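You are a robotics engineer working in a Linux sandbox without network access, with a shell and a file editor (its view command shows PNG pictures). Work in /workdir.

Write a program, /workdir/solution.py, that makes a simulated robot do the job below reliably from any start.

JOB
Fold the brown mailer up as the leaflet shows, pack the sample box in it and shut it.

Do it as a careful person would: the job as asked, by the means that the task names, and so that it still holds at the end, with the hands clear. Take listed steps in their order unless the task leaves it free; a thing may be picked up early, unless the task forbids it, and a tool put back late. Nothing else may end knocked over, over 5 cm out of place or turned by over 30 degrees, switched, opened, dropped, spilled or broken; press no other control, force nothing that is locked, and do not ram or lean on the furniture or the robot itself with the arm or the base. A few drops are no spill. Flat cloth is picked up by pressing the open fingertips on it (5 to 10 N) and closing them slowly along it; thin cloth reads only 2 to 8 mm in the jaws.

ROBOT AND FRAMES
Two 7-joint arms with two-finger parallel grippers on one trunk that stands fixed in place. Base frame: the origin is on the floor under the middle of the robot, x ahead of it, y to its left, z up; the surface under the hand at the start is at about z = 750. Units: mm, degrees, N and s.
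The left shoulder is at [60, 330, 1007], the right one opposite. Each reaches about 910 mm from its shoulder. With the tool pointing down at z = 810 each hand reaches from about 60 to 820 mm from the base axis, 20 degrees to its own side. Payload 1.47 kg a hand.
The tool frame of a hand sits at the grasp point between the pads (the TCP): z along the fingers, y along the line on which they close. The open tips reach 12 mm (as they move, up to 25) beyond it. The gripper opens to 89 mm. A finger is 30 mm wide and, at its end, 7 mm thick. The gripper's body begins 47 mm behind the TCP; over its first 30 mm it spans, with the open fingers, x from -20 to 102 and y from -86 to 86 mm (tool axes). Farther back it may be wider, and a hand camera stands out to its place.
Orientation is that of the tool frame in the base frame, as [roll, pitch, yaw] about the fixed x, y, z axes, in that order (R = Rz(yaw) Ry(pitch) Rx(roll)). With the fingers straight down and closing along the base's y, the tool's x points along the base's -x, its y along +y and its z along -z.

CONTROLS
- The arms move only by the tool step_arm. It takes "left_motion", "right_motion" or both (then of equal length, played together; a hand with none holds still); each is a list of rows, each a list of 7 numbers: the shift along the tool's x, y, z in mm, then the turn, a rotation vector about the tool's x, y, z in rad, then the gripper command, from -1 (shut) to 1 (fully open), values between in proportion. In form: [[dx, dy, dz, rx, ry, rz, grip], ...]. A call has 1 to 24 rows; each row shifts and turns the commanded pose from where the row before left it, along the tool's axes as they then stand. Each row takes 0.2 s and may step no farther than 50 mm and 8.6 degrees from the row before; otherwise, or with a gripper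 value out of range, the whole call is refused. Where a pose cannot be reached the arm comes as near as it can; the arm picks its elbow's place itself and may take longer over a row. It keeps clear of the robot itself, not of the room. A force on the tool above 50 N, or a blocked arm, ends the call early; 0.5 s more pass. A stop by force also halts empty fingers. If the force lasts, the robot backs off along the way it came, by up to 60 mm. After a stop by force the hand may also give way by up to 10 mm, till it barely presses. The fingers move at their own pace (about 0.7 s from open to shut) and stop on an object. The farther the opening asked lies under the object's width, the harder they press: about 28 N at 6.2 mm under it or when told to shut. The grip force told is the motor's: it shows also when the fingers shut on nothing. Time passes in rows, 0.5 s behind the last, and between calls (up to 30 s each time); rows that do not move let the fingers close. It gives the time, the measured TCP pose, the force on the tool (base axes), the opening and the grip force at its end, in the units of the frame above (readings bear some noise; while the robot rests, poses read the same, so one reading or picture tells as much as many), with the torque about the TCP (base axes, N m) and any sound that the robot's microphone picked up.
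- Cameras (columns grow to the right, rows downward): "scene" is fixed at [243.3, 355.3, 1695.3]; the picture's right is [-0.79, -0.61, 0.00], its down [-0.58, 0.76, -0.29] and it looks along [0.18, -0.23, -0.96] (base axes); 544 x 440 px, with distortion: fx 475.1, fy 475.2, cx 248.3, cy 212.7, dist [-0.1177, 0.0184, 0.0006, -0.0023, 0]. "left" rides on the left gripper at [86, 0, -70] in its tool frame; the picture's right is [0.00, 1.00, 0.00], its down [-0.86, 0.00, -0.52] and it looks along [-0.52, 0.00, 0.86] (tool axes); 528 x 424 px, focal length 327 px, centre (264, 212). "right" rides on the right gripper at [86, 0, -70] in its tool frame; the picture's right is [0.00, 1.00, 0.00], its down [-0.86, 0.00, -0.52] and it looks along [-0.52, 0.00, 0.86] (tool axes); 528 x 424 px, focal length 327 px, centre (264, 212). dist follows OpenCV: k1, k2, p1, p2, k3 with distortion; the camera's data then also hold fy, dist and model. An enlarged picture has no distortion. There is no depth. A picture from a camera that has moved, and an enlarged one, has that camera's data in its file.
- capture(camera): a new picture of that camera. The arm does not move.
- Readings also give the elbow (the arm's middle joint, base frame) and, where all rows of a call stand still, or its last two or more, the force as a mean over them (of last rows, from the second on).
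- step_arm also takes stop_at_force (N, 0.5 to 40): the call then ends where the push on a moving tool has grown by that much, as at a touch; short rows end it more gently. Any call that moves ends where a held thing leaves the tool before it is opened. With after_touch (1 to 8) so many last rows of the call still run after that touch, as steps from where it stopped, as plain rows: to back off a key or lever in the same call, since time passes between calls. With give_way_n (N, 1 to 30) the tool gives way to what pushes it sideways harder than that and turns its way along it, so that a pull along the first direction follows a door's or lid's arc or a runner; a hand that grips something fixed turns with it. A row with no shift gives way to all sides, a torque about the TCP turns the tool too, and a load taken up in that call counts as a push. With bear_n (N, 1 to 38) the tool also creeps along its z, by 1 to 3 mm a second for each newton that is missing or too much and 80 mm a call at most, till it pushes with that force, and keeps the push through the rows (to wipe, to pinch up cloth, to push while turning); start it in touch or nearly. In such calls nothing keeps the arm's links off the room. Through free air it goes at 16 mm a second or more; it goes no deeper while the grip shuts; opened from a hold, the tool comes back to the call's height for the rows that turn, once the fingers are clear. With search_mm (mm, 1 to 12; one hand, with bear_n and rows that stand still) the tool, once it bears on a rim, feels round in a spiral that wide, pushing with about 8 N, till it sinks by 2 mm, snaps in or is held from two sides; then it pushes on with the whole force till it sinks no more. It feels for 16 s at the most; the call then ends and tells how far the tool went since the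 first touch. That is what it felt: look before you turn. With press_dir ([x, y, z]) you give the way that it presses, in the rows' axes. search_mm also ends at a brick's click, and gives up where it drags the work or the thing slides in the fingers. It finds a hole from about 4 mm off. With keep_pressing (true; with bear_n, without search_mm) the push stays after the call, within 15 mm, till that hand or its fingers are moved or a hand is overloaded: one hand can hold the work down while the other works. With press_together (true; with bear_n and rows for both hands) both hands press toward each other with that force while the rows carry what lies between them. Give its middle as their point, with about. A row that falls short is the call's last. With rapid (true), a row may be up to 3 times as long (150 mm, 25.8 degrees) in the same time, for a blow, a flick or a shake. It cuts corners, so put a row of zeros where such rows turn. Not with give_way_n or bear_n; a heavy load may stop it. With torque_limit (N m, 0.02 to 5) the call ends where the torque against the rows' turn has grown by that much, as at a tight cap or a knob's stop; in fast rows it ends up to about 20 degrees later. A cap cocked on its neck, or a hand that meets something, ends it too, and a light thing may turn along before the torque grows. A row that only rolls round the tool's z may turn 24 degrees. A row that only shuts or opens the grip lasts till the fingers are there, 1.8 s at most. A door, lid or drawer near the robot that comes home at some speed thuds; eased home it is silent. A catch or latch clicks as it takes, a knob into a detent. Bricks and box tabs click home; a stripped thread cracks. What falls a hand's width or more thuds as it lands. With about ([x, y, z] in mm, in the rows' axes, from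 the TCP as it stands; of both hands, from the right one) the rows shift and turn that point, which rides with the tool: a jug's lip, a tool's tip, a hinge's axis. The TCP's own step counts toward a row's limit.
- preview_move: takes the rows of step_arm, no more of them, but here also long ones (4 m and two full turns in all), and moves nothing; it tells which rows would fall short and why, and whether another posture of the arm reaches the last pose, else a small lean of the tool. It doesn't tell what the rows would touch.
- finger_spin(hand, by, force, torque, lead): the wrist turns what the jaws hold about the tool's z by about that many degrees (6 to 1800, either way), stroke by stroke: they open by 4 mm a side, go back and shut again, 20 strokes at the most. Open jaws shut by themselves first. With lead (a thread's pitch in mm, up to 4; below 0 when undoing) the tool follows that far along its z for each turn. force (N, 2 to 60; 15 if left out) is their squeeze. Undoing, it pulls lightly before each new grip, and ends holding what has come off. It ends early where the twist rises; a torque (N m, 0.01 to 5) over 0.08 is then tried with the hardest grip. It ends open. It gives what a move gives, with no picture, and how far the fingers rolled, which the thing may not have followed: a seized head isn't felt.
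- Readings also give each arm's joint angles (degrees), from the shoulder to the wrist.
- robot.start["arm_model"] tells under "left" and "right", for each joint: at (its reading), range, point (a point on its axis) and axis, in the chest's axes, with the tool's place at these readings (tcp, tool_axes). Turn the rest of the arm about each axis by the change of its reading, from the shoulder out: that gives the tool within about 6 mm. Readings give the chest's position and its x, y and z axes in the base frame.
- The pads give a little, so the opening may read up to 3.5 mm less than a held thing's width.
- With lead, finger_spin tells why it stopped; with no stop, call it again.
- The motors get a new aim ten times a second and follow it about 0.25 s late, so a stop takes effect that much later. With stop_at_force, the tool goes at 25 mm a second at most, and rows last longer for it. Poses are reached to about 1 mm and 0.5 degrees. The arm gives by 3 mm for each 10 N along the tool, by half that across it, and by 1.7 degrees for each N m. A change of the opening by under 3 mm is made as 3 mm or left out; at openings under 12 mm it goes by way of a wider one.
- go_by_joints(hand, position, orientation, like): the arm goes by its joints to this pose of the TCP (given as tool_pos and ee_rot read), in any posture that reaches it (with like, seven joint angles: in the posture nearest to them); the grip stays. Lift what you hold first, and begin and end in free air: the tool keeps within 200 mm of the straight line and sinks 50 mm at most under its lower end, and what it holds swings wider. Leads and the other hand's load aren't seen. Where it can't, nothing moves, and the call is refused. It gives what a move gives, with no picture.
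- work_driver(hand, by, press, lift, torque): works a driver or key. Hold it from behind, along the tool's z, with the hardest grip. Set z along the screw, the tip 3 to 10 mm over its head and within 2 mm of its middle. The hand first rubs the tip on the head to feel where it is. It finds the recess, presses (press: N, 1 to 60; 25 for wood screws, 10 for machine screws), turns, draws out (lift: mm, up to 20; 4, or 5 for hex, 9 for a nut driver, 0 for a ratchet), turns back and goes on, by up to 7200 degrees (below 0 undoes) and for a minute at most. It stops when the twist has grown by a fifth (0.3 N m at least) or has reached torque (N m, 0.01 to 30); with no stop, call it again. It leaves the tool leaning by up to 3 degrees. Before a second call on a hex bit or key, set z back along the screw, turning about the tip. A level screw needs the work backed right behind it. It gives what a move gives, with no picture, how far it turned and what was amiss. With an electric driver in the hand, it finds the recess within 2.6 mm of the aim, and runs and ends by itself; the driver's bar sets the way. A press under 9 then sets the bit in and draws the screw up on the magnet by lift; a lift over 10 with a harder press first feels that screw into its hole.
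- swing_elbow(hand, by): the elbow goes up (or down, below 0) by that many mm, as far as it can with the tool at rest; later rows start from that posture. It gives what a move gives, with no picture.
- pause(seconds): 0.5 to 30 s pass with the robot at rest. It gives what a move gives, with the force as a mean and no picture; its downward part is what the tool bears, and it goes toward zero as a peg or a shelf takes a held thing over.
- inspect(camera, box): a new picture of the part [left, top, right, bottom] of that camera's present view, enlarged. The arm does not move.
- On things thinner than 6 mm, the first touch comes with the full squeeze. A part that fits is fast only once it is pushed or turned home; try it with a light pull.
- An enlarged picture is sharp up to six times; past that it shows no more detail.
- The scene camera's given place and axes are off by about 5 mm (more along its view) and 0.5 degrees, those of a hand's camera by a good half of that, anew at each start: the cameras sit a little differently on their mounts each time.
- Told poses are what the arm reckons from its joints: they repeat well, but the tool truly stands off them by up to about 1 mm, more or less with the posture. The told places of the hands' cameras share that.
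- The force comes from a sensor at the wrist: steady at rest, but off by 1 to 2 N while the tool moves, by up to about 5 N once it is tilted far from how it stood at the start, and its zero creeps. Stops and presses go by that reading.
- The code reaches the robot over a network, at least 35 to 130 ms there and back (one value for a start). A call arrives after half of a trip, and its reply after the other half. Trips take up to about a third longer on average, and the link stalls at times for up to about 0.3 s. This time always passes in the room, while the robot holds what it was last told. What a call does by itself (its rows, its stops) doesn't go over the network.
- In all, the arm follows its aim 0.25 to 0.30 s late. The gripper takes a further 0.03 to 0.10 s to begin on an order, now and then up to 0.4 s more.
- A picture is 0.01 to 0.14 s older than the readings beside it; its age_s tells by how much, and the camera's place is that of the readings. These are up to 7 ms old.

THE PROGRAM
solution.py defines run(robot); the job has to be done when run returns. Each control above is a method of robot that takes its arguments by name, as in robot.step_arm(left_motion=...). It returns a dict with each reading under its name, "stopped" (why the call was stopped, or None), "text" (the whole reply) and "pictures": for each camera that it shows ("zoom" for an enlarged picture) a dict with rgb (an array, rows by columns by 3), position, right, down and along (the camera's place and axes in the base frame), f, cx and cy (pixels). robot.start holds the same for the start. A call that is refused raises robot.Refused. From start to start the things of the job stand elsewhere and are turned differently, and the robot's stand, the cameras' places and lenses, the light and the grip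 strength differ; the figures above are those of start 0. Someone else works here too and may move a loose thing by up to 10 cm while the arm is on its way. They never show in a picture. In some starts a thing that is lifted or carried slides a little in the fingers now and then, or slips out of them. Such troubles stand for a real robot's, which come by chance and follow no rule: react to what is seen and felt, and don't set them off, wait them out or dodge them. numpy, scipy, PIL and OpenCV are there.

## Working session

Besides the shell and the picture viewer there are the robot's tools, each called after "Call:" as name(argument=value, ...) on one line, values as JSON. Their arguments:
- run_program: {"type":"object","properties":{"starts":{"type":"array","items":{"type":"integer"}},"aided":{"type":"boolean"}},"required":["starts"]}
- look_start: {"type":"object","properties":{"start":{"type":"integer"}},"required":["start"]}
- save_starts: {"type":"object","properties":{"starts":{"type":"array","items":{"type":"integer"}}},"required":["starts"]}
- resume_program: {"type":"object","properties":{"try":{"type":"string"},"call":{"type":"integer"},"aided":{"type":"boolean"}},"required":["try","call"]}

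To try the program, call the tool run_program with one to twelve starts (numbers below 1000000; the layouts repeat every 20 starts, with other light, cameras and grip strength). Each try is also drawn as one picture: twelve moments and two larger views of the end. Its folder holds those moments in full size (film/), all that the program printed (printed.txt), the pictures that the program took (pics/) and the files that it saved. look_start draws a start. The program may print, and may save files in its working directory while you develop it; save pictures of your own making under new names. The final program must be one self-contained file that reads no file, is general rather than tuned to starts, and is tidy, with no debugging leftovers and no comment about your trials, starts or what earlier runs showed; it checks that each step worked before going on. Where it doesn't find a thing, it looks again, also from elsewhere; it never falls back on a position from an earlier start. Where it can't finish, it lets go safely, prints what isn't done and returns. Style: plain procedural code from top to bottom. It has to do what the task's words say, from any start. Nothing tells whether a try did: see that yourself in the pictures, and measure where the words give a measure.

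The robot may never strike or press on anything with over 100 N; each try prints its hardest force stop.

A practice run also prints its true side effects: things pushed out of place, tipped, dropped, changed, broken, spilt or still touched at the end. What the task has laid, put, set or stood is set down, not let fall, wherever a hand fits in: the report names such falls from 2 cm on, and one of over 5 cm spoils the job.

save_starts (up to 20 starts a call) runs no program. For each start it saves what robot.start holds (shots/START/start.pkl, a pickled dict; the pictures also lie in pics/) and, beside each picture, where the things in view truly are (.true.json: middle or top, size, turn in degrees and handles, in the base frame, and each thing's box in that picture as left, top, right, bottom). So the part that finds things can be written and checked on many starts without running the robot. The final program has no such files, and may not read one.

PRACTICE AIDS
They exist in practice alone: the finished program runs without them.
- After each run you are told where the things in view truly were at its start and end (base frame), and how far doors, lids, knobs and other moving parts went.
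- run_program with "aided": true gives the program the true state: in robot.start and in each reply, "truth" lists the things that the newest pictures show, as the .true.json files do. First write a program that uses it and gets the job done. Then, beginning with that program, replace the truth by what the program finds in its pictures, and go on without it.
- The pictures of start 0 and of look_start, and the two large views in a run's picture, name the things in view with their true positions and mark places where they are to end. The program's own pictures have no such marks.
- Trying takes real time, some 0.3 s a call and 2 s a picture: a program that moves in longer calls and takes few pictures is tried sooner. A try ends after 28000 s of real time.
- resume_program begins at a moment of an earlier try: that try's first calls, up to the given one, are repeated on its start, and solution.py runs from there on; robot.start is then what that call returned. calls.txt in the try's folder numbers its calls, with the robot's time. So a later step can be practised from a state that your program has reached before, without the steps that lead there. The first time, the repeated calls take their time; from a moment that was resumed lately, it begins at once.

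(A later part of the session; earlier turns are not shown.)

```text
truly, parts that move: brown mailer right inner wall turns from 90 (shut) to 0 (open) degrees: 0 at the start, 0 to 109.7 on the way, 91.5 at the end; brown mailer left outer wall turns from 90 (shut) to 0 (open) degrees: -0 at the start, -0 to 90.6 on the way, 89.5 at the end; brown mailer back wall turns from 90 (shut) to 0 (open) degrees: -0 at the start, -0 to 157.5 on the way, 91.1 at the end; brown mailer left back ear turns from 90 (shut) to 0 (open) degrees: 0 at the start, -63.4 to 159.7 on the way, 89.5 at the end; brown mailer left wall top turns from 90 (shut) to 0 (open) degrees: 0 at the start, -0.8 to 98.8 on the way, 87.6 at the end; brown mailer right wall top turns from 90 (shut) to 0 (open) degrees: 0 at the start, -0.7 to 98.8 on the way, 87.7 at the end; brown mailer front wall turns from 90 (shut) to 0 (open) degrees: 0 at the start, 0 to 154 on the way, 89.4 at the end; brown mailer left front ear turns from 90 (shut) to 0 (open) degrees: -0 at the start, -55.5 to 163.4 on the way, 89.5 at the end
The mailer is folded, packed and shut.

start 91: the program ran to its end; ended at 1509 s after 675 calls; force stops 0; side effects: none; picture: runs/084_start91/film.png
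truly, at the start (base frame, mm): brown mailer middle [417.0, 338.0, 751.0], turned -115.0 degrees; sample box middle [350.0, -27.0, 763.0], turned 16.0 degrees; brown mailer inside top [420.0, 336.0, 753.0], turned -115.0 degrees; brown mailer right inner wall middle [339.0, 171.0, 751.0], turned to 0.0 degrees (shut 90.0, open 0.0); brown mailer right wall top middle [351.0, 198.0, 751.0], turned to 0.0 degrees (shut 90.0, open 0.0); brown mailer right back ear middle [440.0, 195.0, 751.0], turned to 0.0 degrees (shut 90.0, open 0.0); brown mailer left front ear middle [394.0, 481.0, 751.0], turned to -0.0 degrees (shut 90.0, open 0.0); brown mailer right outer wall middle [364.0, 225.0, 751.0], turned to -0.0 degrees (shut 90.0, open 0.0); brown mailer right lid wing middle [522.0, 172.0, 751.0], turned to 0.0 degrees (shut 90.0, open 0.0); brown mailer front wall middle [342.0, 373.0, 751.0], turned to 0.0 degrees (shut 90.0, open 0.0); brown mailer left outer wall middle [470.0, 451.0, 751.0], turned to -0.0 degrees (shut 90.0, open 0.0); brown mailer left wall top middle [483.0, 478.0, 751.0], turned to 0.0 degrees (shut 90.0, open 0.0); brown mailer left inner wall middle [495.0, 505.0, 751.0], turned to 0.0 degrees (shut 90.0, open 0.0); brown mailer right front ear middle [292.0, 264.0, 751.0], turned to -0.0 degrees (shut 90.0, open 0.0); brown mailer left back ear middle [542.0, 412.0, 751.0], turned to 0.0 degrees (shut 90.0, open 0.0); brown mailer back wall middle [492.0, 303.0, 751.0], turned to -0.0 degrees (shut 90.0, open 0.0)
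truly, at the end (base frame, mm): brown mailer right wall top middle [425.0, -95.0, 805.0], turned to 88.6 degrees (shut 90.0, open 0.0); brown mailer left wall top middle [422.0, 95.0, 805.0], turned to 88.4 degrees (shut 90.0, open 0.0); brown mailer right outer wall middle [425.0, -98.0, 778.0], turned to 89.5 degrees (shut 90.0, open 0.0); brown mailer right lid wing middle [425.0, -84.0, 783.0], turned to 97.3 degrees (shut 90.0, open 0.0); brown mailer left outer wall middle [422.0, 99.0, 778.0], turned to 89.5 degrees (shut 90.0, open 0.0); brown mailer left lid wing middle [422.0, 85.0, 783.0], turned to 96.4 degrees (shut 90.0, open 0.0); brown mailer right inner wall middle [425.0, -91.0, 779.0], turned to 90.6 degrees (shut 90.0, open 0.0); brown mailer left inner wall middle [422.0, 92.0, 779.0], turned to 90.8 degrees (shut 90.0, open 0.0); brown mailer lid middle [424.0, 0.0, 802.0], turned to 91.3 degrees (shut 90.0, open 0.0); brown mailer front wall middle [366.0, -1.0, 778.0], turned to 89.3 degrees (shut 90.0, open 0.0); brown mailer tuck flap middle [369.0, -1.0, 777.0], turned to 88.2 degrees (shut 90.0, open 0.0); brown mailer back wall middle [479.0, 1.0, 778.0], turned to 91.2 degrees (shut 90.0, open 0.0)
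truly, parts that move: brown mailer right inner wall turns from 90 (shut) to 0 (open) degrees: 0 at the start, 0 to 108 on the way, 90.6 at the end; brown mailer right wall top turns from 90 (shut) to 0 (open) degrees: 0 at the start, -0.7 to 98.9 on the way, 88.6 at the end; brown mailer right back ear turns from 90 (shut) to 0 (open) degrees: 0 at the start, -62.7 to 160.1 on the way, 89.5 at the end; brown mailer left front ear turns from 90 (shut) to 0 (open) degrees: -0 at the start, -60 to 163.2 on the way, 89.9 at the end; brown mailer right outer wall turns from 90 (shut) to 0 (open) degrees: -0 at the start, -0 to 90.7 on the way, 89.5 at the end; brown mailer right lid wing turns from 90 (shut) to 0 (open) degrees: 0 at the start, 0 to 162.7 on the way, 97.3 at the end; brown mailer front wall turns from 90 (shut) to 0 (open) degrees: 0 at the start, 0 to 155.4 on the way, 89.3 at the end; brown mailer left outer wall turns from 90 (shut) to 0 (open) degrees: -0 at the start, -0 to 90.5 on the way, 89.5 at the end
The mailer is folded, packed and shut.

start 93: the program ran to its end; ended at 1534 s after 713 calls; force stops 0; side effects: none; picture: runs/084_start93/film.png
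truly, at the start (base frame, mm): brown mailer middle [385.0, 144.0, 751.0], turned -17.0 degrees; sample box middle [545.0, -68.0, 763.0], turned -155.0 degrees; brown mailer inside top [386.0, 148.0, 753.0], turned -17.0 degrees; brown mailer right lid wing middle [534.0, 272.0, 751.0], turned to 0.0 degrees (shut 90.0, open 0.0); brown mailer tuck flap middle [454.0, 376.0, 751.0], turned to -0.0 degrees (shut 90.0, open 0.0); brown mailer lid middle [432.0, 301.0, 751.0], turned to -0.0 degrees (shut 90.0, open 0.0); brown mailer right back ear middle [523.0, 188.0, 751.0], turned to 0.0 degrees (shut 90.0, open 0.0); brown mailer right front ear middle [476.0, 31.0, 751.0], turned to -0.0 degrees (shut 90.0, open 0.0); brown mailer back wall middle [409.0, 223.0, 751.0], turned to -0.0 degrees (shut 90.0, open 0.0); brown mailer left lid wing middle [331.0, 333.0, 751.0], turned to 0.0 degrees (shut 90.0, open 0.0); leaflet middle [761.0, 176.0, 883.0], turned -92.0 degrees; brown mailer front wall middle [361.0, 64.0, 751.0], turned to 0.0 degrees (shut 90.0, open 0.0); brown mailer right outer wall middle [504.0, 108.0, 751.0], turned to -0.0 degrees (shut 90.0, open 0.0); brown mailer right wall top middle [533.0, 99.0, 751.0], turned to 0.0 degrees (shut 90.0, open 0.0); brown mailer right inner wall middle [561.0, 91.0, 751.0], turned to 0.0 degrees (shut 90.0, open 0.0); brown mailer left back ear middle [294.0, 256.0, 751.0], turned to 0.0 degrees (shut 90.0, open 0.0)
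truly, at the end (base frame, mm): brown mailer right wall top middle [384.0, -96.0, 805.0], turned to 90.1 degrees (shut 90.0, open 0.0); brown mailer left wall top middle [380.0, 94.0, 804.0], turned to 90.6 degrees (shut 90.0, open 0.0); brown mailer right outer wall middle [384.0, -100.0, 778.0], turned to 89.5 degrees (shut 90.0, open 0.0); brown mailer right lid wing middle [383.0, -85.0, 783.0], turned to 97.8 degrees (shut 90.0, open 0.0); brown mailer left lid wing middle [380.0, 84.0, 783.0], turned to 94.4 degrees (shut 90.0, open 0.0); brown mailer left outer wall middle [380.0, 97.0, 778.0], turned to 89.5 degrees (shut 90.0, open 0.0); brown mailer right inner wall middle [383.0, -92.0, 778.0], turned to 89.1 degrees (shut 90.0, open 0.0); brown mailer left inner wall middle [380.0, 90.0, 778.0], turned to 88.6 degrees (shut 90.0, open 0.0); brown mailer lid middle [382.0, -1.0, 802.0], turned to 91.3 degrees (shut 90.0, open 0.0); brown mailer front wall middle [325.0, -2.0, 778.0], turned to 89.3 degrees (shut 90.0, open 0.0); brown mailer tuck flap middle [328.0, -2.0, 777.0], turned to 88.2 degrees (shut 90.0, open 0.0); brown mailer back wall middle [438.0, 0.0, 778.0], turned to 91.1 degrees (shut 90.0, open 0.0)
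truly, parts that move: brown mailer right lid wing turns from 90 (shut) to 0 (open) degrees: 0 at the start, 0 to 163.6 on the way, 97.8 at the end; brown mailer tuck flap turns from 90 (shut) to 0 (open) degrees: -0 at the start, -0 to 113.4 on the way, 88.2 at the end; brown mailer lid turns from 90 (shut) to 0 (open) degrees: -0 at the start, -64.1 to 91.3 on the way, 91.3 at the end; brown mailer right back ear turns from 90 (shut) to 0 (open) degrees: 0 at the start, -54.5 to 161.9 on the way, 89.5 at the end; brown mailer right front ear turns from 90 (shut) to 0 (open) degrees: -0 at the start, -66.4 to 162 on the way, 89.5 at the end; brown mailer back wall turns from 90 (shut) to 0 (open) degrees: -0 at the start, -0.1 to 154.8 on the way, 91.1 at the end; brown mailer left lid wing turns from 90 (shut) to 0 (open) degrees: 0 at the start, 0 to 158.4 on the way, 94.4 at the end; brown mailer front wall turns from 90 (shut) to 0 (open) degrees: 0 at the start, 0 to 157.3 on the way, 89.3 at the end
The mailer is folded, packed and shut.

start 94: the program ran to its end; ended at 1556 s after 714 calls; force stops 0; side effects: none; picture: runs/084_start94/film.png
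truly, at the start (base frame, mm): brown mailer middle [452.0, 137.0, 751.0], turned 125.0 degrees; sample box middle [297.0, -152.0, 763.0], turned -169.0 degrees; brown mailer inside top [449.0, 135.0, 753.0], turned 125.0 degrees; brown mailer right front ear middle [450.0, 282.0, 751.0], turned to -0.0 degrees (shut 90.0, open 0.0); brown mailer right wall top middle [363.0, 263.0, 751.0], turned to 0.0 degrees (shut 90.0, open 0.0); brown mailer right outer wall middle [380.0, 239.0, 751.0], turned to -0.0 degrees (shut 90.0, open 0.0); brown mailer right inner wall middle [346.0, 287.0, 751.0], turned to 0.0 degrees (shut 90.0, open 0.0); brown mailer front wall middle [520.0, 185.0, 751.0], turned to 0.0 degrees (shut 90.0, open 0.0); brown mailer left lid wing middle [378.0, -45.0, 751.0], turned to 0.0 degrees (shut 90.0, open 0.0); brown mailer left back ear middle [455.0, -8.0, 751.0], turned to 0.0 degrees (shut 90.0, open 0.0); brown mailer right back ear middle [316.0, 187.0, 751.0], turned to 0.0 degrees (shut 90.0, open 0.0); brown mailer left inner wall middle [559.0, -13.0, 751.0], turned to 0.0 degrees (shut 90.0, open 0.0); brown mailer left wall top middle [542.0, 11.0, 751.0], turned to 0.0 degrees (shut 90.0, open 0.0); brown mailer left outer wall middle [524.0, 35.0, 751.0], turned to -0.0 degrees (shut 90.0, open 0.0); brown mailer lid middle [318.0, 42.0, 751.0], turned to -0.0 degrees (shut 90.0, open 0.0); brown mailer back wall middle [384.0, 89.0, 751.0], turned to -0.0 degrees (shut 90.0, open 0.0)
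truly, at the end (base frame, mm): brown mailer left wall top middle [378.0, 96.0, 805.0], turned to 89.9 degrees (shut 90.0, open 0.0); brown mailer right wall top middle [387.0, -95.0, 805.0], turned to 88.7 degrees (shut 90.0, open 0.0); brown mailer left outer wall middle [378.0, 99.0, 778.0], turned to 89.5 degrees (shut 90.0, open 0.0); brown mailer right outer wall middle [387.0, -98.0, 778.0], turned to 89.5 degrees (shut 90.0, open 0.0); brown mailer right lid wing middle [386.0, -84.0, 783.0], turned to 97.9 degrees (shut 90.0, open 0.0); brown mailer left lid wing middle [379.0, 85.0, 783.0], turned to 96.4 degrees (shut 90.0, open 0.0); brown mailer right inner wall middle [387.0, -91.0, 779.0], turned to 90.5 degrees (shut 90.0, open 0.0); brown mailer left inner wall middle [378.0, 92.0, 778.0], turned to 89.3 degrees (shut 90.0, open 0.0); brown mailer lid middle [383.0, 1.0, 802.0], turned to 91.3 degrees (shut 90.0, open 0.0); brown mailer front wall middle [326.0, -2.0, 778.0], turned to 89.3 degrees (shut 90.0, open 0.0); brown mailer tuck flap middle [329.0, -2.0, 777.0], turned to 88.2 degrees (shut 90.0, open 0.0); brown mailer back wall middle [438.0, 3.0, 778.0], turned to 91.1 degrees (shut 90.0, open 0.0)
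truly, parts that move: brown mailer right front ear turns from 90 (shut) to 0 (open) degrees: -0 at the start, -63.5 to 162.2 on the way, 89.5 at the end; brown mailer right wall top turns from 90 (shut) to 0 (open) degrees: 0 at the start, -0.8 to 98.7 on the way, 88.7 at the end; brown mailer right outer wall turns from 90 (shut) to 0 (open) degrees: -0 at the start, -0 to 90.6 on the way, 89.5 at the end; brown mailer right inner wall turns from 90 (shut) to 0 (open) degrees: 0 at the start, 0 to 108.1 on the way, 90.5 at the end; brown mailer front wall turns from 90 (shut) to 0 (open) degrees: 0 at the start, 0 to 156 on the way, 89.3 at the end; brown mailer left lid wing turns from 90 (shut) to 0 (open) degrees: 0 at the start, 0 to 162.1 on the way, 96.4 at the end; brown mailer left back ear turns from 90 (shut) to 0 (open) degrees: 0 at the start, -59 to 160.4 on the way, 89.5 at the end; brown mailer right back ear turns from 90 (shut) to 0 (open) degrees: 0 at the start, -59 to 162.4 on the way, 89.5 at the end
The mailer is folded, packed and shut.

start 95: the program ran to its end; ended at 1574 s after 722 calls; force stops 0; side effects: none; picture: runs/084_start95/film.png
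truly, at the start (base frame, mm): brown mailer middle [548.0, 136.0, 751.0], turned -35.0 degrees; sample box middle [529.0, -91.0, 763.0], turned -50.0 degrees; brown mailer inside top [550.0, 139.0, 753.0], turned -35.0 degrees; brown mailer left back ear middle [496.0, 271.0, 751.0], turned to 0.0 degrees (shut 90.0, open 0.0); brown mailer left outer wall middle [445.0, 207.0, 751.0], turned to -0.0 degrees (shut 90.0, open 0.0); brown mailer left wall top middle [420.0, 224.0, 751.0], turned to 0.0 degrees (shut 90.0, open 0.0); brown mailer left inner wall middle [396.0, 241.0, 751.0], turned to 0.0 degrees (shut 90.0, open 0.0); brown mailer back wall middle [595.0, 204.0, 751.0], turned to -0.0 degrees (shut 90.0, open 0.0); brown mailer left lid wing middle [555.0, 333.0, 751.0], turned to 0.0 degrees (shut 90.0, open 0.0); brown mailer left front ear middle [403.0, 137.0, 751.0], turned to -0.0 degrees (shut 90.0, open 0.0); brown mailer lid middle [641.0, 271.0, 751.0], turned to -0.0 degrees (shut 90.0, open 0.0); brown mailer front wall middle [501.0, 68.0, 751.0], turned to 0.0 degrees (shut 90.0, open 0.0); brown mailer tuck flap middle [685.0, 335.0, 751.0], turned to -0.0 degrees (shut 90.0, open 0.0); brown mailer right back ear middle [693.0, 135.0, 751.0], turned to 0.0 degrees (shut 90.0, open 0.0); brown mailer right outer wall middle [651.0, 65.0, 751.0], turned to -0.0 degrees (shut 90.0, open 0.0); brown mailer right lid wing middle [729.0, 212.0, 751.0], turned to 0.0 degrees (shut 90.0, open 0.0)
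truly, at the end (base frame, mm): brown mailer left wall top middle [434.0, 94.0, 805.0], turned to 88.4 degrees (shut 90.0, open 0.0); brown mailer right wall top middle [439.0, -96.0, 805.0], turned to 87.0 degrees (shut 90.0, open 0.0); brown mailer left outer wall middle [434.0, 98.0, 778.0], turned to 89.5 degrees (shut 90.0, open 0.0); brown mailer left lid wing middle [434.0, 84.0, 783.0], turned to 96.7 degrees (shut 90.0, open 0.0); brown mailer left inner wall middle [434.0, 91.0, 779.0], turned to 90.8 degrees (shut 90.0, open 0.0); brown mailer right outer wall middle [439.0, -99.0, 778.0], turned to 89.5 degrees (shut 90.0, open 0.0); brown mailer right lid wing middle [439.0, -86.0, 783.0], turned to 94.6 degrees (shut 90.0, open 0.0); brown mailer right inner wall middle [439.0, -92.0, 779.0], turned to 92.2 degrees (shut 90.0, open 0.0); brown mailer lid middle [437.0, -1.0, 802.0], turned to 91.3 degrees (shut 90.0, open 0.0); brown mailer front wall middle [380.0, -2.0, 778.0], turned to 89.3 degrees (shut 90.0, open 0.0); brown mailer tuck flap middle [383.0, -2.0, 777.0], turned to 88.2 degrees (shut 90.0, open 0.0); brown mailer back wall middle [492.0, 0.0, 778.0], turned to 91.2 degrees (shut 90.0, open 0.0)
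truly, parts that move: brown mailer left back ear turns from 90 (shut) to 0 (open) degrees: 0 at the start, -58.2 to 160.6 on the way, 89.5 at the end; brown mailer left outer wall turns from 90 (shut) to 0 (open) degrees: -0 at the start, -0 to 90.5 on the way, 89.5 at the end; brown mailer left wall top turns from 90 (shut) to 0 (open) degrees: 0 at the start, -0.7 to 98.8 on the way, 88.4 at the end; brown mailer left inner wall turns from 90 (shut) to 0 (open) degrees: 0 at the start, 0 to 109.9 on the way, 90.8 at the end; brown mailer back wall turns from 90 (shut) to 0 (open) degrees: -0 at the start, -0 to 155.9 on the way, 91.2 at the end; brown mailer left lid wing turns from 90 (shut) to 0 (open) degrees: 0 at the start, 0 to 162 on the way, 96.7 at the end; brown mailer left front ear turns from 90 (shut) to 0 (open) degrees: -0 at the start, -56.6 to 162.6 on the way, 89.5 at the end; brown mailer lid turns from 90 (shut) to 0 (open) degrees: -0 at the start, -63.2 to 91.3 on the way, 91.3 at the end
The mailer is folded, packed and shut.

start 96: the program ran to its end; ended at 1598 s after 722 calls; force stops 0; side effects: none; picture: runs/084_start96/film.png
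truly, at the start (base frame, mm): brown mailer middle [513.0, 147.0, 751.0], turned 154.0 degrees; sample box middle [508.0, -210.0, 763.0], turned 102.0 degrees; brown mailer inside top [511.0, 144.0, 753.0], turned 154.0 degrees; brown mailer tuck flap middle [405.0, -70.0, 751.0], turned to -0.0 degrees (shut 90.0, open 0.0); brown mailer left lid wing middle [535.0, -49.0, 751.0], turned to 0.0 degrees (shut 90.0, open 0.0); brown mailer lid middle [440.0, 0.0, 751.0], turned to -0.0 degrees (shut 90.0, open 0.0); brown mailer right outer wall middle [401.0, 203.0, 751.0], turned to -0.0 degrees (shut 90.0, open 0.0); brown mailer right wall top middle [374.0, 216.0, 751.0], turned to 0.0 degrees (shut 90.0, open 0.0); brown mailer right inner wall middle [348.0, 229.0, 751.0], turned to 0.0 degrees (shut 90.0, open 0.0); brown mailer right front ear middle [442.0, 273.0, 751.0], turned to -0.0 degrees (shut 90.0, open 0.0); brown mailer right back ear middle [369.0, 127.0, 751.0], turned to 0.0 degrees (shut 90.0, open 0.0); brown mailer right lid wing middle [344.0, 46.0, 751.0], turned to 0.0 degrees (shut 90.0, open 0.0); brown mailer front wall middle [550.0, 221.0, 751.0], turned to 0.0 degrees (shut 90.0, open 0.0); brown mailer left back ear middle [584.0, 21.0, 751.0], turned to 0.0 degrees (shut 90.0, open 0.0); brown mailer back wall middle [476.0, 73.0, 751.0], turned to -0.0 degrees (shut 90.0, open 0.0); brown mailer left outer wall middle [625.0, 92.0, 751.0], turned to -0.0 degrees (shut 90.0, open 0.0)
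truly, at the end (base frame, mm): brown mailer middle [437.0, -2.0, 751.0], turned -89.0 degrees; brown mailer left wall top middle [436.0, 93.0, 805.0], turned to 89.0 degrees (shut 90.0, open 0.0); brown mailer right wall top middle [438.0, -98.0, 805.0], turned to 87.8 degrees (shut 90.0, open 0.0); brown mailer left outer wall middle [436.0, 96.0, 778.0], turned to 89.5 degrees (shut 90.0, open 0.0); brown mailer left lid wing middle [436.0, 82.0, 783.0], turned to 96.9 degrees (shut 90.0, open 0.0); brown mailer right outer wall middle [438.0, -101.0, 778.0], turned to 89.5 degrees (shut 90.0, open 0.0); brown mailer right lid wing middle [438.0, -88.0, 783.0], turned to 95.7 degrees (shut 90.0, open 0.0); brown mailer left inner wall middle [436.0, 89.0, 779.0], turned to 90.3 degrees (shut 90.0, open 0.0); brown mailer right inner wall middle [438.0, -94.0, 779.0], turned to 91.4 degrees (shut 90.0, open 0.0); brown mailer lid middle [438.0, -2.0, 802.0], turned to 91.3 degrees (shut 90.0, open 0.0); brown mailer front wall middle [380.0, -3.0, 778.0], turned to 89.3 degrees (shut 90.0, open 0.0); brown mailer tuck flap middle [383.0, -3.0, 777.0], turned to 88.2 degrees (shut 90.0, open 0.0); brown mailer back wall middle [493.0, -2.0, 778.0], turned to 91.2 degrees (shut 90.0, open 0.0)
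truly, parts that move: brown mailer tuck flap turns from 90 (shut) to 0 (open) degrees: -0 at the start, -0.1 to 112.3 on the way, 88.2 at the end; brown mailer left lid wing turns from 90 (shut) to 0 (open) degrees: 0 at the start, 0 to 162.3 on the way, 96.9 at the end; brown mailer lid turns from 90 (shut) to 0 (open) degrees: -0 at the start, -62.6 to 91.3 on the way, 91.3 at the end; brown mailer right outer wall turns from 90 (shut) to 0 (open) degrees: -0 at the start, -0 to 90.5 on the way, 89.5 at the end; brown mailer right wall top turns from 90 (shut) to 0 (open) degrees: 0 at the start, -0.7 to 98.8 on the way, 87.8 at the end; brown mailer right inner wall turns from 90 (shut) to 0 (open) degrees: 0 at the start, 0 to 109.3 on the way, 91.4 at the end; brown mailer right front ear turns from 90 (shut) to 0 (open) degrees: -0 at the start, -53.3 to 164 on the way, 89.8 at the end; brown mailer right back ear turns from 90 (shut) to 0 (open) degrees: 0 at the start, -61.1 to 158.5 on the way, 89.5 at the end
The mailer is folded, packed and shut.

start 97: the program ran to its end; ended at 1559 s after 728 calls; force stops 0; side effects: none; picture: runs/084_start97/film.png
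truly, at the start (base frame, mm): brown mailer middle [570.0, 117.0, 751.0], turned -44.0 degrees; sample box middle [571.0, -208.0, 763.0], turned -152.0 degrees; brown mailer inside top [572.0, 120.0, 753.0], turned -44.0 degrees; brown mailer left inner wall middle [438.0, 245.0, 751.0], turned to 0.0 degrees (shut 90.0, open 0.0); brown mailer left wall top middle [459.0, 225.0, 751.0], turned to 0.0 degrees (shut 90.0, open 0.0); brown mailer left outer wall middle [480.0, 204.0, 751.0], turned to -0.0 degrees (shut 90.0, open 0.0); brown mailer left front ear middle [427.0, 142.0, 751.0], turned to -0.0 degrees (shut 90.0, open 0.0); brown mailer right front ear middle [598.0, -25.0, 751.0], turned to -0.0 degrees (shut 90.0, open 0.0); brown mailer front wall middle [512.0, 58.0, 751.0], turned to 0.0 degrees (shut 90.0, open 0.0); brown mailer left back ear middle [541.0, 259.0, 751.0], turned to 0.0 degrees (shut 90.0, open 0.0); brown mailer right outer wall middle [659.0, 30.0, 751.0], turned to -0.0 degrees (shut 90.0, open 0.0); brown mailer left lid wing middle [609.0, 310.0, 751.0], turned to 0.0 degrees (shut 90.0, open 0.0); brown mailer right wall top middle [681.0, 9.0, 751.0], turned to 0.0 degrees (shut 90.0, open 0.0); brown mailer back wall middle [628.0, 176.0, 751.0], turned to -0.0 degrees (shut 90.0, open 0.0); brown mailer right inner wall middle [702.0, -12.0, 751.0], turned to 0.0 degrees (shut 90.0, open 0.0); brown mailer lid middle [684.0, 235.0, 751.0], turned to -0.0 degrees (shut 90.0, open 0.0)
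truly, at the end (base frame, mm): brown mailer left wall top middle [492.0, 93.0, 805.0], turned to 87.2 degrees (shut 90.0, open 0.0); brown mailer right wall top middle [497.0, -97.0, 805.0], turned to 86.1 degrees (shut 90.0, open 0.0); brown mailer left outer wall middle [492.0, 97.0, 778.0], turned to 89.5 degrees (shut 90.0, open 0.0); brown mailer left lid wing middle [492.0, 83.0, 783.0], turned to 96.6 degrees (shut 90.0, open 0.0); brown mailer left inner wall middle [492.0, 90.0, 779.0], turned to 92.0 degrees (shut 90.0, open 0.0); brown mailer right outer wall middle [497.0, -100.0, 778.0], turned to 89.5 degrees (shut 90.0, open 0.0); brown mailer right lid wing middle [496.0, -87.0, 783.0], turned to 96.3 degrees (shut 90.0, open 0.0); brown mailer right inner wall middle [496.0, -93.0, 779.0], turned to 93.1 degrees (shut 90.0, open 0.0); brown mailer lid middle [495.0, -2.0, 802.0], turned to 91.3 degrees (shut 90.0, open 0.0); brown mailer front wall middle [437.0, -3.0, 778.0], turned to 89.3 degrees (shut 90.0, open 0.0); brown mailer tuck flap middle [440.0, -3.0, 777.0], turned to 88.2 degrees (shut 90.0, open 0.0); brown mailer back wall middle [550.0, 0.0, 778.0], turned to 91.1 degrees (shut 90.0, open 0.0)
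truly, parts that move: brown mailer left inner wall turns from 90 (shut) to 0 (open) degrees: 0 at the start, 0 to 109.4 on the way, 92 at the end; brown mailer left wall top turns from 90 (shut) to 0 (open) degrees: 0 at the start, -0.7 to 98.6 on the way, 87.2 at the end; brown mailer left outer wall turns from 90 (shut) to 0 (open) degrees: -0 at the start, -0 to 90.7 on the way, 89.5 at the end; brown mailer left front ear turns from 90 (shut) to 0 (open) degrees: -0 at the start, -54.4 to 163.8 on the way, 89.5 at the end; brown mailer right front ear turns from 90 (shut) to 0 (open) degrees: -0 at the start, -54.4 to 162 on the way, 89.5 at the end; brown mailer front wall turns from 90 (shut) to 0 (open) degrees: 0 at the start, -0.1 to 153.5 on the way, 89.3 at the end; brown mailer left back ear turns from 90 (shut) to 0 (open) degrees: 0 at the start, -63 to 160.7 on the way, 89.5 at the end; brown mailer right outer wall turns from 90 (shut) to 0 (open) degrees: -0 at the start, -0 to 90.6 on the way, 89.5 at the end
The mailer is folded, packed and shut.

start 98: the program ran to its end; ended at 1641 s after 734 calls; force stops 1, the hardest at 50 N; side effects: none; picture: runs/084_start98/film.png
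truly, at the start (base frame, mm): brown mailer middle [593.0, 237.0, 751.0], turned -26.0 degrees; sample box middle [523.0, -159.0, 763.0], turned -91.0 degrees; brown mailer inside top [595.0, 241.0, 753.0], turned -26.0 degrees; brown mailer left inner wall middle [428.0, 319.0, 751.0], turned to 0.0 degrees (shut 90.0, open 0.0); brown mailer left front ear middle [450.0, 217.0, 751.0], turned to -0.0 degrees (shut 90.0, open 0.0); brown mailer left wall top middle [455.0, 306.0, 751.0], turned to 0.0 degrees (shut 90.0, open 0.0); brown mailer left outer wall middle [481.0, 293.0, 751.0], turned to -0.0 degrees (shut 90.0, open 0.0); brown mailer left back ear middle [523.0, 364.0, 751.0], turned to 0.0 degrees (shut 90.0, open 0.0); brown mailer front wall middle [557.0, 163.0, 751.0], turned to 0.0 degrees (shut 90.0, open 0.0); brown mailer back wall middle [630.0, 312.0, 751.0], turned to -0.0 degrees (shut 90.0, open 0.0); brown mailer left lid wing middle [572.0, 433.0, 751.0], turned to 0.0 degrees (shut 90.0, open 0.0); brown mailer right front ear middle [664.0, 111.0, 751.0], turned to -0.0 degrees (shut 90.0, open 0.0)
truly, at the end (base frame, mm): brown mailer left wall top middle [494.0, 94.0, 805.0], turned to 86.6 degrees (shut 90.0, open 0.0); brown mailer right wall top middle [492.0, -97.0, 805.0], turned to 88.7 degrees (shut 90.0, open 0.0); brown mailer left outer wall middle [494.0, 97.0, 778.0], turned to 89.5 degrees (shut 90.0, open 0.0); brown mailer left lid wing middle [494.0, 83.0, 783.0], turned to 96.5 degrees (shut 90.0, open 0.0); brown mailer right outer wall middle [492.0, -100.0, 778.0], turned to 89.5 degrees (shut 90.0, open 0.0); brown mailer right lid wing middle [492.0, -86.0, 783.0], turned to 96.5 degrees (shut 90.0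, open 0.0); brown mailer left inner wall middle [494.0, 90.0, 779.0], turned to 92.6 degrees (shut 90.0, open 0.0); brown mailer right inner wall middle [492.0, -93.0, 779.0], turned to 90.5 degrees (shut 90.0, open 0.0); brown mailer lid middle [494.0, -2.0, 802.0], turned to 91.3 degrees (shut 90.0, open 0.0); brown mailer front wall middle [436.0, -1.0, 778.0], turned to 89.4 degrees (shut 90.0, open 0.0); brown mailer tuck flap middle [439.0, -1.0, 777.0], turned to 88.2 degrees (shut 90.0, open 0.0); brown mailer back wall middle [549.0, -2.0, 778.0], turned to 91.1 degrees (shut 90.0, open 0.0)
truly, parts that move: brown mailer left inner wall turns from 90 (shut) to 0 (open) degrees: 0 at the start, 0 to 110.1 on the way, 92.6 at the end; brown mailer left front ear turns from 90 (shut) to 0 (open) degrees: -0 at the start, -63 to 161.8 on the way, 89.5 at the end; brown mailer left wall top turns from 90 (shut) to 0 (open) degrees: 0 at the start, -0.7 to 98.6 on the way, 86.6 at the end; brown mailer left outer wall turns from 90 (shut) to 0 (open) degrees: -0 at the start, -0 to 90.5 on the way, 89.5 at the end; brown mailer left back ear turns from 90 (shut) to 0 (open) degrees: 0 at the start, -63.3 to 163.1 on the way, 89.5 at the end; brown mailer front wall turns from 90 (shut) to 0 (open) degrees: 0 at the start, 0 to 156.1 on the way, 89.4 at the end; brown mailer back wall turns from 90 (shut) to 0 (open) degrees: -0 at the start, -0 to 157.4 on the way, 91.1 at the end; brown mailer left lid wing turns from 90 (shut) to 0 (open) degrees: 0 at the start, 0 to 162 on the way, 96.5 at the end
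The mailer is folded, packed and shut.
```

```bash
cd /workdir && dev/sum
```

```text
== runs/084_start88 strokes 1; repeats: 
1310s recover the right hand finds no way to its work: it found no way there; nothing moved
1468s Lid=87/91 T=86 
== runs/084_start89 strokes 1; repeats: 
1500s Lid=94/91 T=90 
== runs/084_start90 strokes 1; repeats: 
1480s Lid=86/91 T=87 
== runs/084_start91 strokes 1; repeats: 
1493s Lid=92/91 T=90 
== runs/084_start93 strokes 2; repeats: 
1519s Lid=91/91 T=90 
== runs/084_start94 strokes 2; repeats: 
1540s Lid=87/91 T=88 
== runs/084_start95 strokes 2; repeats: 
1559s Lid=86/91 T=90 
== runs/084_start96 strokes 2; repeats: 
1582s Lid=86/91 T=88 
== runs/084_start97 strokes 2; repeats: 
1544s Lid=85/91 T=89 
== runs/084_start98 strokes 2; repeats: 
  ! stopped in row 13 (left hand): the force on the tool passed its limit at 50 N
1625s Lid=86/91 T=90 
```

```bash
cd /workdir && grep -B4 -A3 "recover" runs/084_start88/log.txt | sed 's/ d-\?[0-9]*,[^|]*|/ /; s/[lr][OWIFB]E\?=[-0-9/]* \?//g' | cut -c1-150; awk '$1>1290 && $1<1330' runs/084_start88/joints.txt | cut -c1-150 | uniq -f1; echo; grep -B4 -A3 "passed its limit" runs/084_start98/log.txt | sed 's/[lr][OWIFB]E\?=[-0-9/]* \?//g' | cut -c1-170
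```

```text
1208s wing in F=90 B=89 Lid=-4 rG=161|L0.3,-0.3,22.8 R-1.2,0.0,-0.7
1254s look17 475 d0.7,-0.8,-0.2,0.6 F=90 B=89 lG=98/96 rG=98/97
1254s STEP fold the tuck flap over Lid=-2 lG=96 rG=97|L0.5,0.5,-0.4 R-0.6,0.2,-0.7
1279s pinched 3.2 F=91 B=90 Lid=-1 lG=96 rG=96|L0.0,1.7,18.4 R-0.5,-0.8,-0.2
1310s recover the right hand finds no way to its work: it found no way there; nothing moved B=90 Lid=-37 T=62 lG=96 rG=96|L0.6,0.5,-0.4 R-0.6,-0.1,-0.
1319s look18 483 d-0.0,-0.7,-0.2,0.5 F=90 B=89 Lid=-37 T=63/62 lG=98/96 rG=98/96
1319s STEP put the sample box in T=62 lG=96 rG=96|R-0.4,0.4,-0.6
1319s wall 0 T=62 lG=96 rG=96|R-0.4,0.4,-0.6
1295.9 328 60 825 | 110 -58 -106 159 -64 10 -122 | 194 553 1153 | 517 -1 879 | 111 37 -69 131 16 8 -50 | 38 -134 1230 |
1298.5 328 60 825 | 110 -58 -106 159 -64 10 -122 | 194 553 1153 | 491 -1 927 | 117 25 -78 124 13 32 -55 | 46 -189 1269 |
1300.3 328 60 825 | 110 -58 -106 159 -64 10 -122 | 194 553 1153 | 492 -1 928 | 117 25 -79 124 12 32 -55 | 46 -189 1269 |
1301.9 328 60 825 | 110 -58 -106 159 -64 10 -122 | 194 553 1152 | 462 -1 992 | 139 24 -100 123 9 42 -53 | 11 -219 1279 |
1303.1 327 61 829 | 108 -58 -104 160 -63 12 -122 | 189 556 1152 | 462 -0 992 | 139 24 -100 123 9 42 -53 | 12 -219 1279 |
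1304.5 327 62 930 | 96 -68 -77 160 -48 32 -121 | 139 591 1128 | 462 -0 992 | 139 24 -100 123 9 42 -53 | 12 -219 1279 |
1305.8 327 61 1035 | 97 -73 -58 151 -36 47 -116 | 139 594 1119 | 462 -0 992 | 139 24 -100 123 9 42 -53 | 11 -219 1279 |
1307.1 323 194 1055 | 73 -71 -53 144 -10 72 -128 | 22 596 1134 | 462 0 992 | 139 24 -100 123 9 42 -53 | 12 -219 1279 |
1309.1 323 193 1054 | 73 -71 -53 144 -10 72 -128 | 22 596 1134 | 462 -0 992 | 139 24 -100 123 9 42 -53 | 11 -219 1279 |
1310.0 323 193 1054 | 73 -71 -53 144 -10 72 -128 | 22 596 1134 | 462 0 1036 | 142 24 -106 118 9 49 -54 | 6 -225 1280 |
1310.8 323 193 1054 | 73 -71 -53 144 -10 72 -128 | 22 596 1135 | 462 -0 1036 | 143 24 -106 118 9 49 -54 | 5 -225 1280 |
1311.9 361 208 1077 | 80 -60 -59 129 -4 81 -134 | 65 575 1176 | 462 -0 1036 | 143 24 -106 118 9 49 -54 | 5 -225 1280 |
1315.7 360 208 1077 | 80 -60 -59 129 -4 81 -134 | 64 575 1176 | 361 -204 1078 | 81 -61 -59 129 -4 80 -134 | 68 -576 1174 |
1321.0 319 220 1144 | 74 -42 -36 114 -10 103 -122 | 44 496 1254 | 361 -204 1078 | 81 -61 -59 129 -4 81 -134 | 68 -576 1174 |
1321.8 319 220 1143 | 74 -42 -36 114 -10 103 -122 | 44 495 1254 | 361 -204 1078 | 81 -61 -59 129 -4 80 -134 | 68 -576 1174 |
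1323.0 319 220 1143 | 74 -42 -36 114 -10 103 -122 | 44 495 1254 | 319 -220 1144 | 74 -42 -36 114 -10 103 -122 | 45 -497 1253 |
1324.1 319 220 1143 | 74 -42 -36 114 -10 103 -122 | 44 496 1254 | 319 -220 1144 | 74 -42 -36 114 -10 103 -122 | 45 -497 1253 |
1326.3 319 220 1143 | 74 -42 -36 114 -10 103 -122 | 44 495 1254 | 398 -408 1035 | 11 -27 -19 130 -9 76 -94 | -26 -364 1290 |
1327.7 319 220 1143 | 74 -42 -36 114 -10 103 -122 | 44 495 1254 | 398 -408 1035 | 11 -28 -19 130 -9 76 -94 | -26 -364 1290 |
1329.9 319 220 1143 | 74 -42 -36 114 -10 103 -122 | 44 495 1254 | 398 -408 904 | 10 -21 -23 147 -10 53 -95 | 7 -361 1298 |

1160s STEP lock the right side d-0,-0,0,1||R-3.8,-0.8,0.5
1191s upright 88.0 d1,-0,0,1|F=91 B=88 |L-0.6,1.3,24.9 R-4.3,-2.1,0.3
1195s narrow 53.7 d1,-0,0,1|F=91 B=88 |L-0.5,1.4,24.9 R-4.7,-1.6,2.1
1200s rolled 31.7 d1,-0,0,1|F=91 B=88 |L0.3,2.0,25.1 R0.1,0.0,3.7
  ! stopped in row 13 (left hand): the force on the tool passed its limit at 50 N (the readings are from after the stop); the commanded pose is now the measured one
1215s pinched 9.2 d1,-1,1,-0 tilt1|F=91 |
1219s pushed d2,-0,0,-0|F=91 B=88 |R-6.4,-6.6,24.9
1221s open d2,-0,0,-0|F=91 B=88 |
```

```bash
cd /workdir && grep -c "finds no way" runs/0[5-8]*/log.txt | grep -v ":0"; for f in $(grep -l "passed its limit" runs/0[6-8]*/log.txt); do echo "== $f"; grep -B1 "passed its limit" $f | sed 's/ d-\?[0-9]*,[^|]*|[^|]*|/ /; s/: the force on the tool passed its limit at//; s/(the readings.*//' | cut -c1-90 | grep -v "^--" | head -6; done; awk '$1>1199 && $1<1212' runs/084_start98/joints.txt | cut -c1-130 | uniq -f1
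```

```text
runs/067_start55/log.txt:4
runs/084_start88/log.txt:1
== runs/063_start53/log.txt
401s under [-5.5 -0.2 -0.3] L-0.1,-0.4,23.0 R-5.0,-0.7,-0.2
  ! stopped in row 4 (left hand) 50 N 
== runs/063_start55/log.txt
560s STEP fold the front wall up R-0.6,-0.4,0.6
  ! stopped in row 9 (left hand) 50 N 
== runs/069_start44/log.txt
  ! stopped in row 1 (left hand): the held thing left the tool; the commanded pose is now 
  ! stopped in row 17 (right hand) 52 N 
== runs/070_start72/log.txt
890s rolled 30.0 L-0.4,-0.5,2.2 R0.7,1.7,23.1
  ! stopped in row 13 (right hand) 50 N 
1000s rolled 29.5 L0.5,2.3,3.0 R-0.7,-1.1,23.4
  ! stopped in row 13 (right hand) 50 N 
== runs/074_start73/log.txt
944s rolled 47.7 L-2.0,2.9,20.0 R-0.7,-0.6,24.9
  ! stopped in row 7 (right hand) 50 N 
== runs/084_start98/log.txt
1200s rolled 31.7 L0.3,2.0,25.1 R0.1,0.0,3.7
  ! stopped in row 13 (left hand) 50 N 
1199.5 472 15 776 | 148 -49 -117 126 -57 28 -111 | 286 416 1181 | 472 -86 783 | 145 -49 -109 122 -59 56 -110 | 278 -422 1187 |
1202.7 472 16 777 | 147 -49 -117 126 -57 28 -112 | 285 419 1180 | 472 -93 795 | 142 -48 -107 123 -58 57 -112 | 270 -430 1193 |
1204.3 472 16 777 | 147 -49 -117 126 -57 28 -112 | 285 418 1181 | 472 -93 795 | 142 -48 -107 123 -58 57 -112 | 270 -430 1193 |
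1206.2 473 17 776 | 147 -50 -117 126 -57 28 -112 | 286 419 1179 | 472 -93 795 | 142 -48 -107 123 -58 57 -112 | 270 -430 1193 |
1207.9 472 17 776 | 147 -50 -117 126 -58 28 -112 | 286 420 1179 | 472 -93 795 | 142 -48 -107 123 -58 57 -112 | 270 -430 1193 |
1209.4 472 17 776 | 147 -50 -117 126 -58 27 -112 | 286 421 1179 | 472 -94 795 | 142 -48 -107 123 -58 57 -112 | 270 -430 1193 |
1211.9 470 20 777 | 146 -49 -116 127 -58 27 -112 | 283 422 1181 | 472 -94 795 | 142 -48 -107 123 -58 57 -112 | 269 -430 1193 |
```

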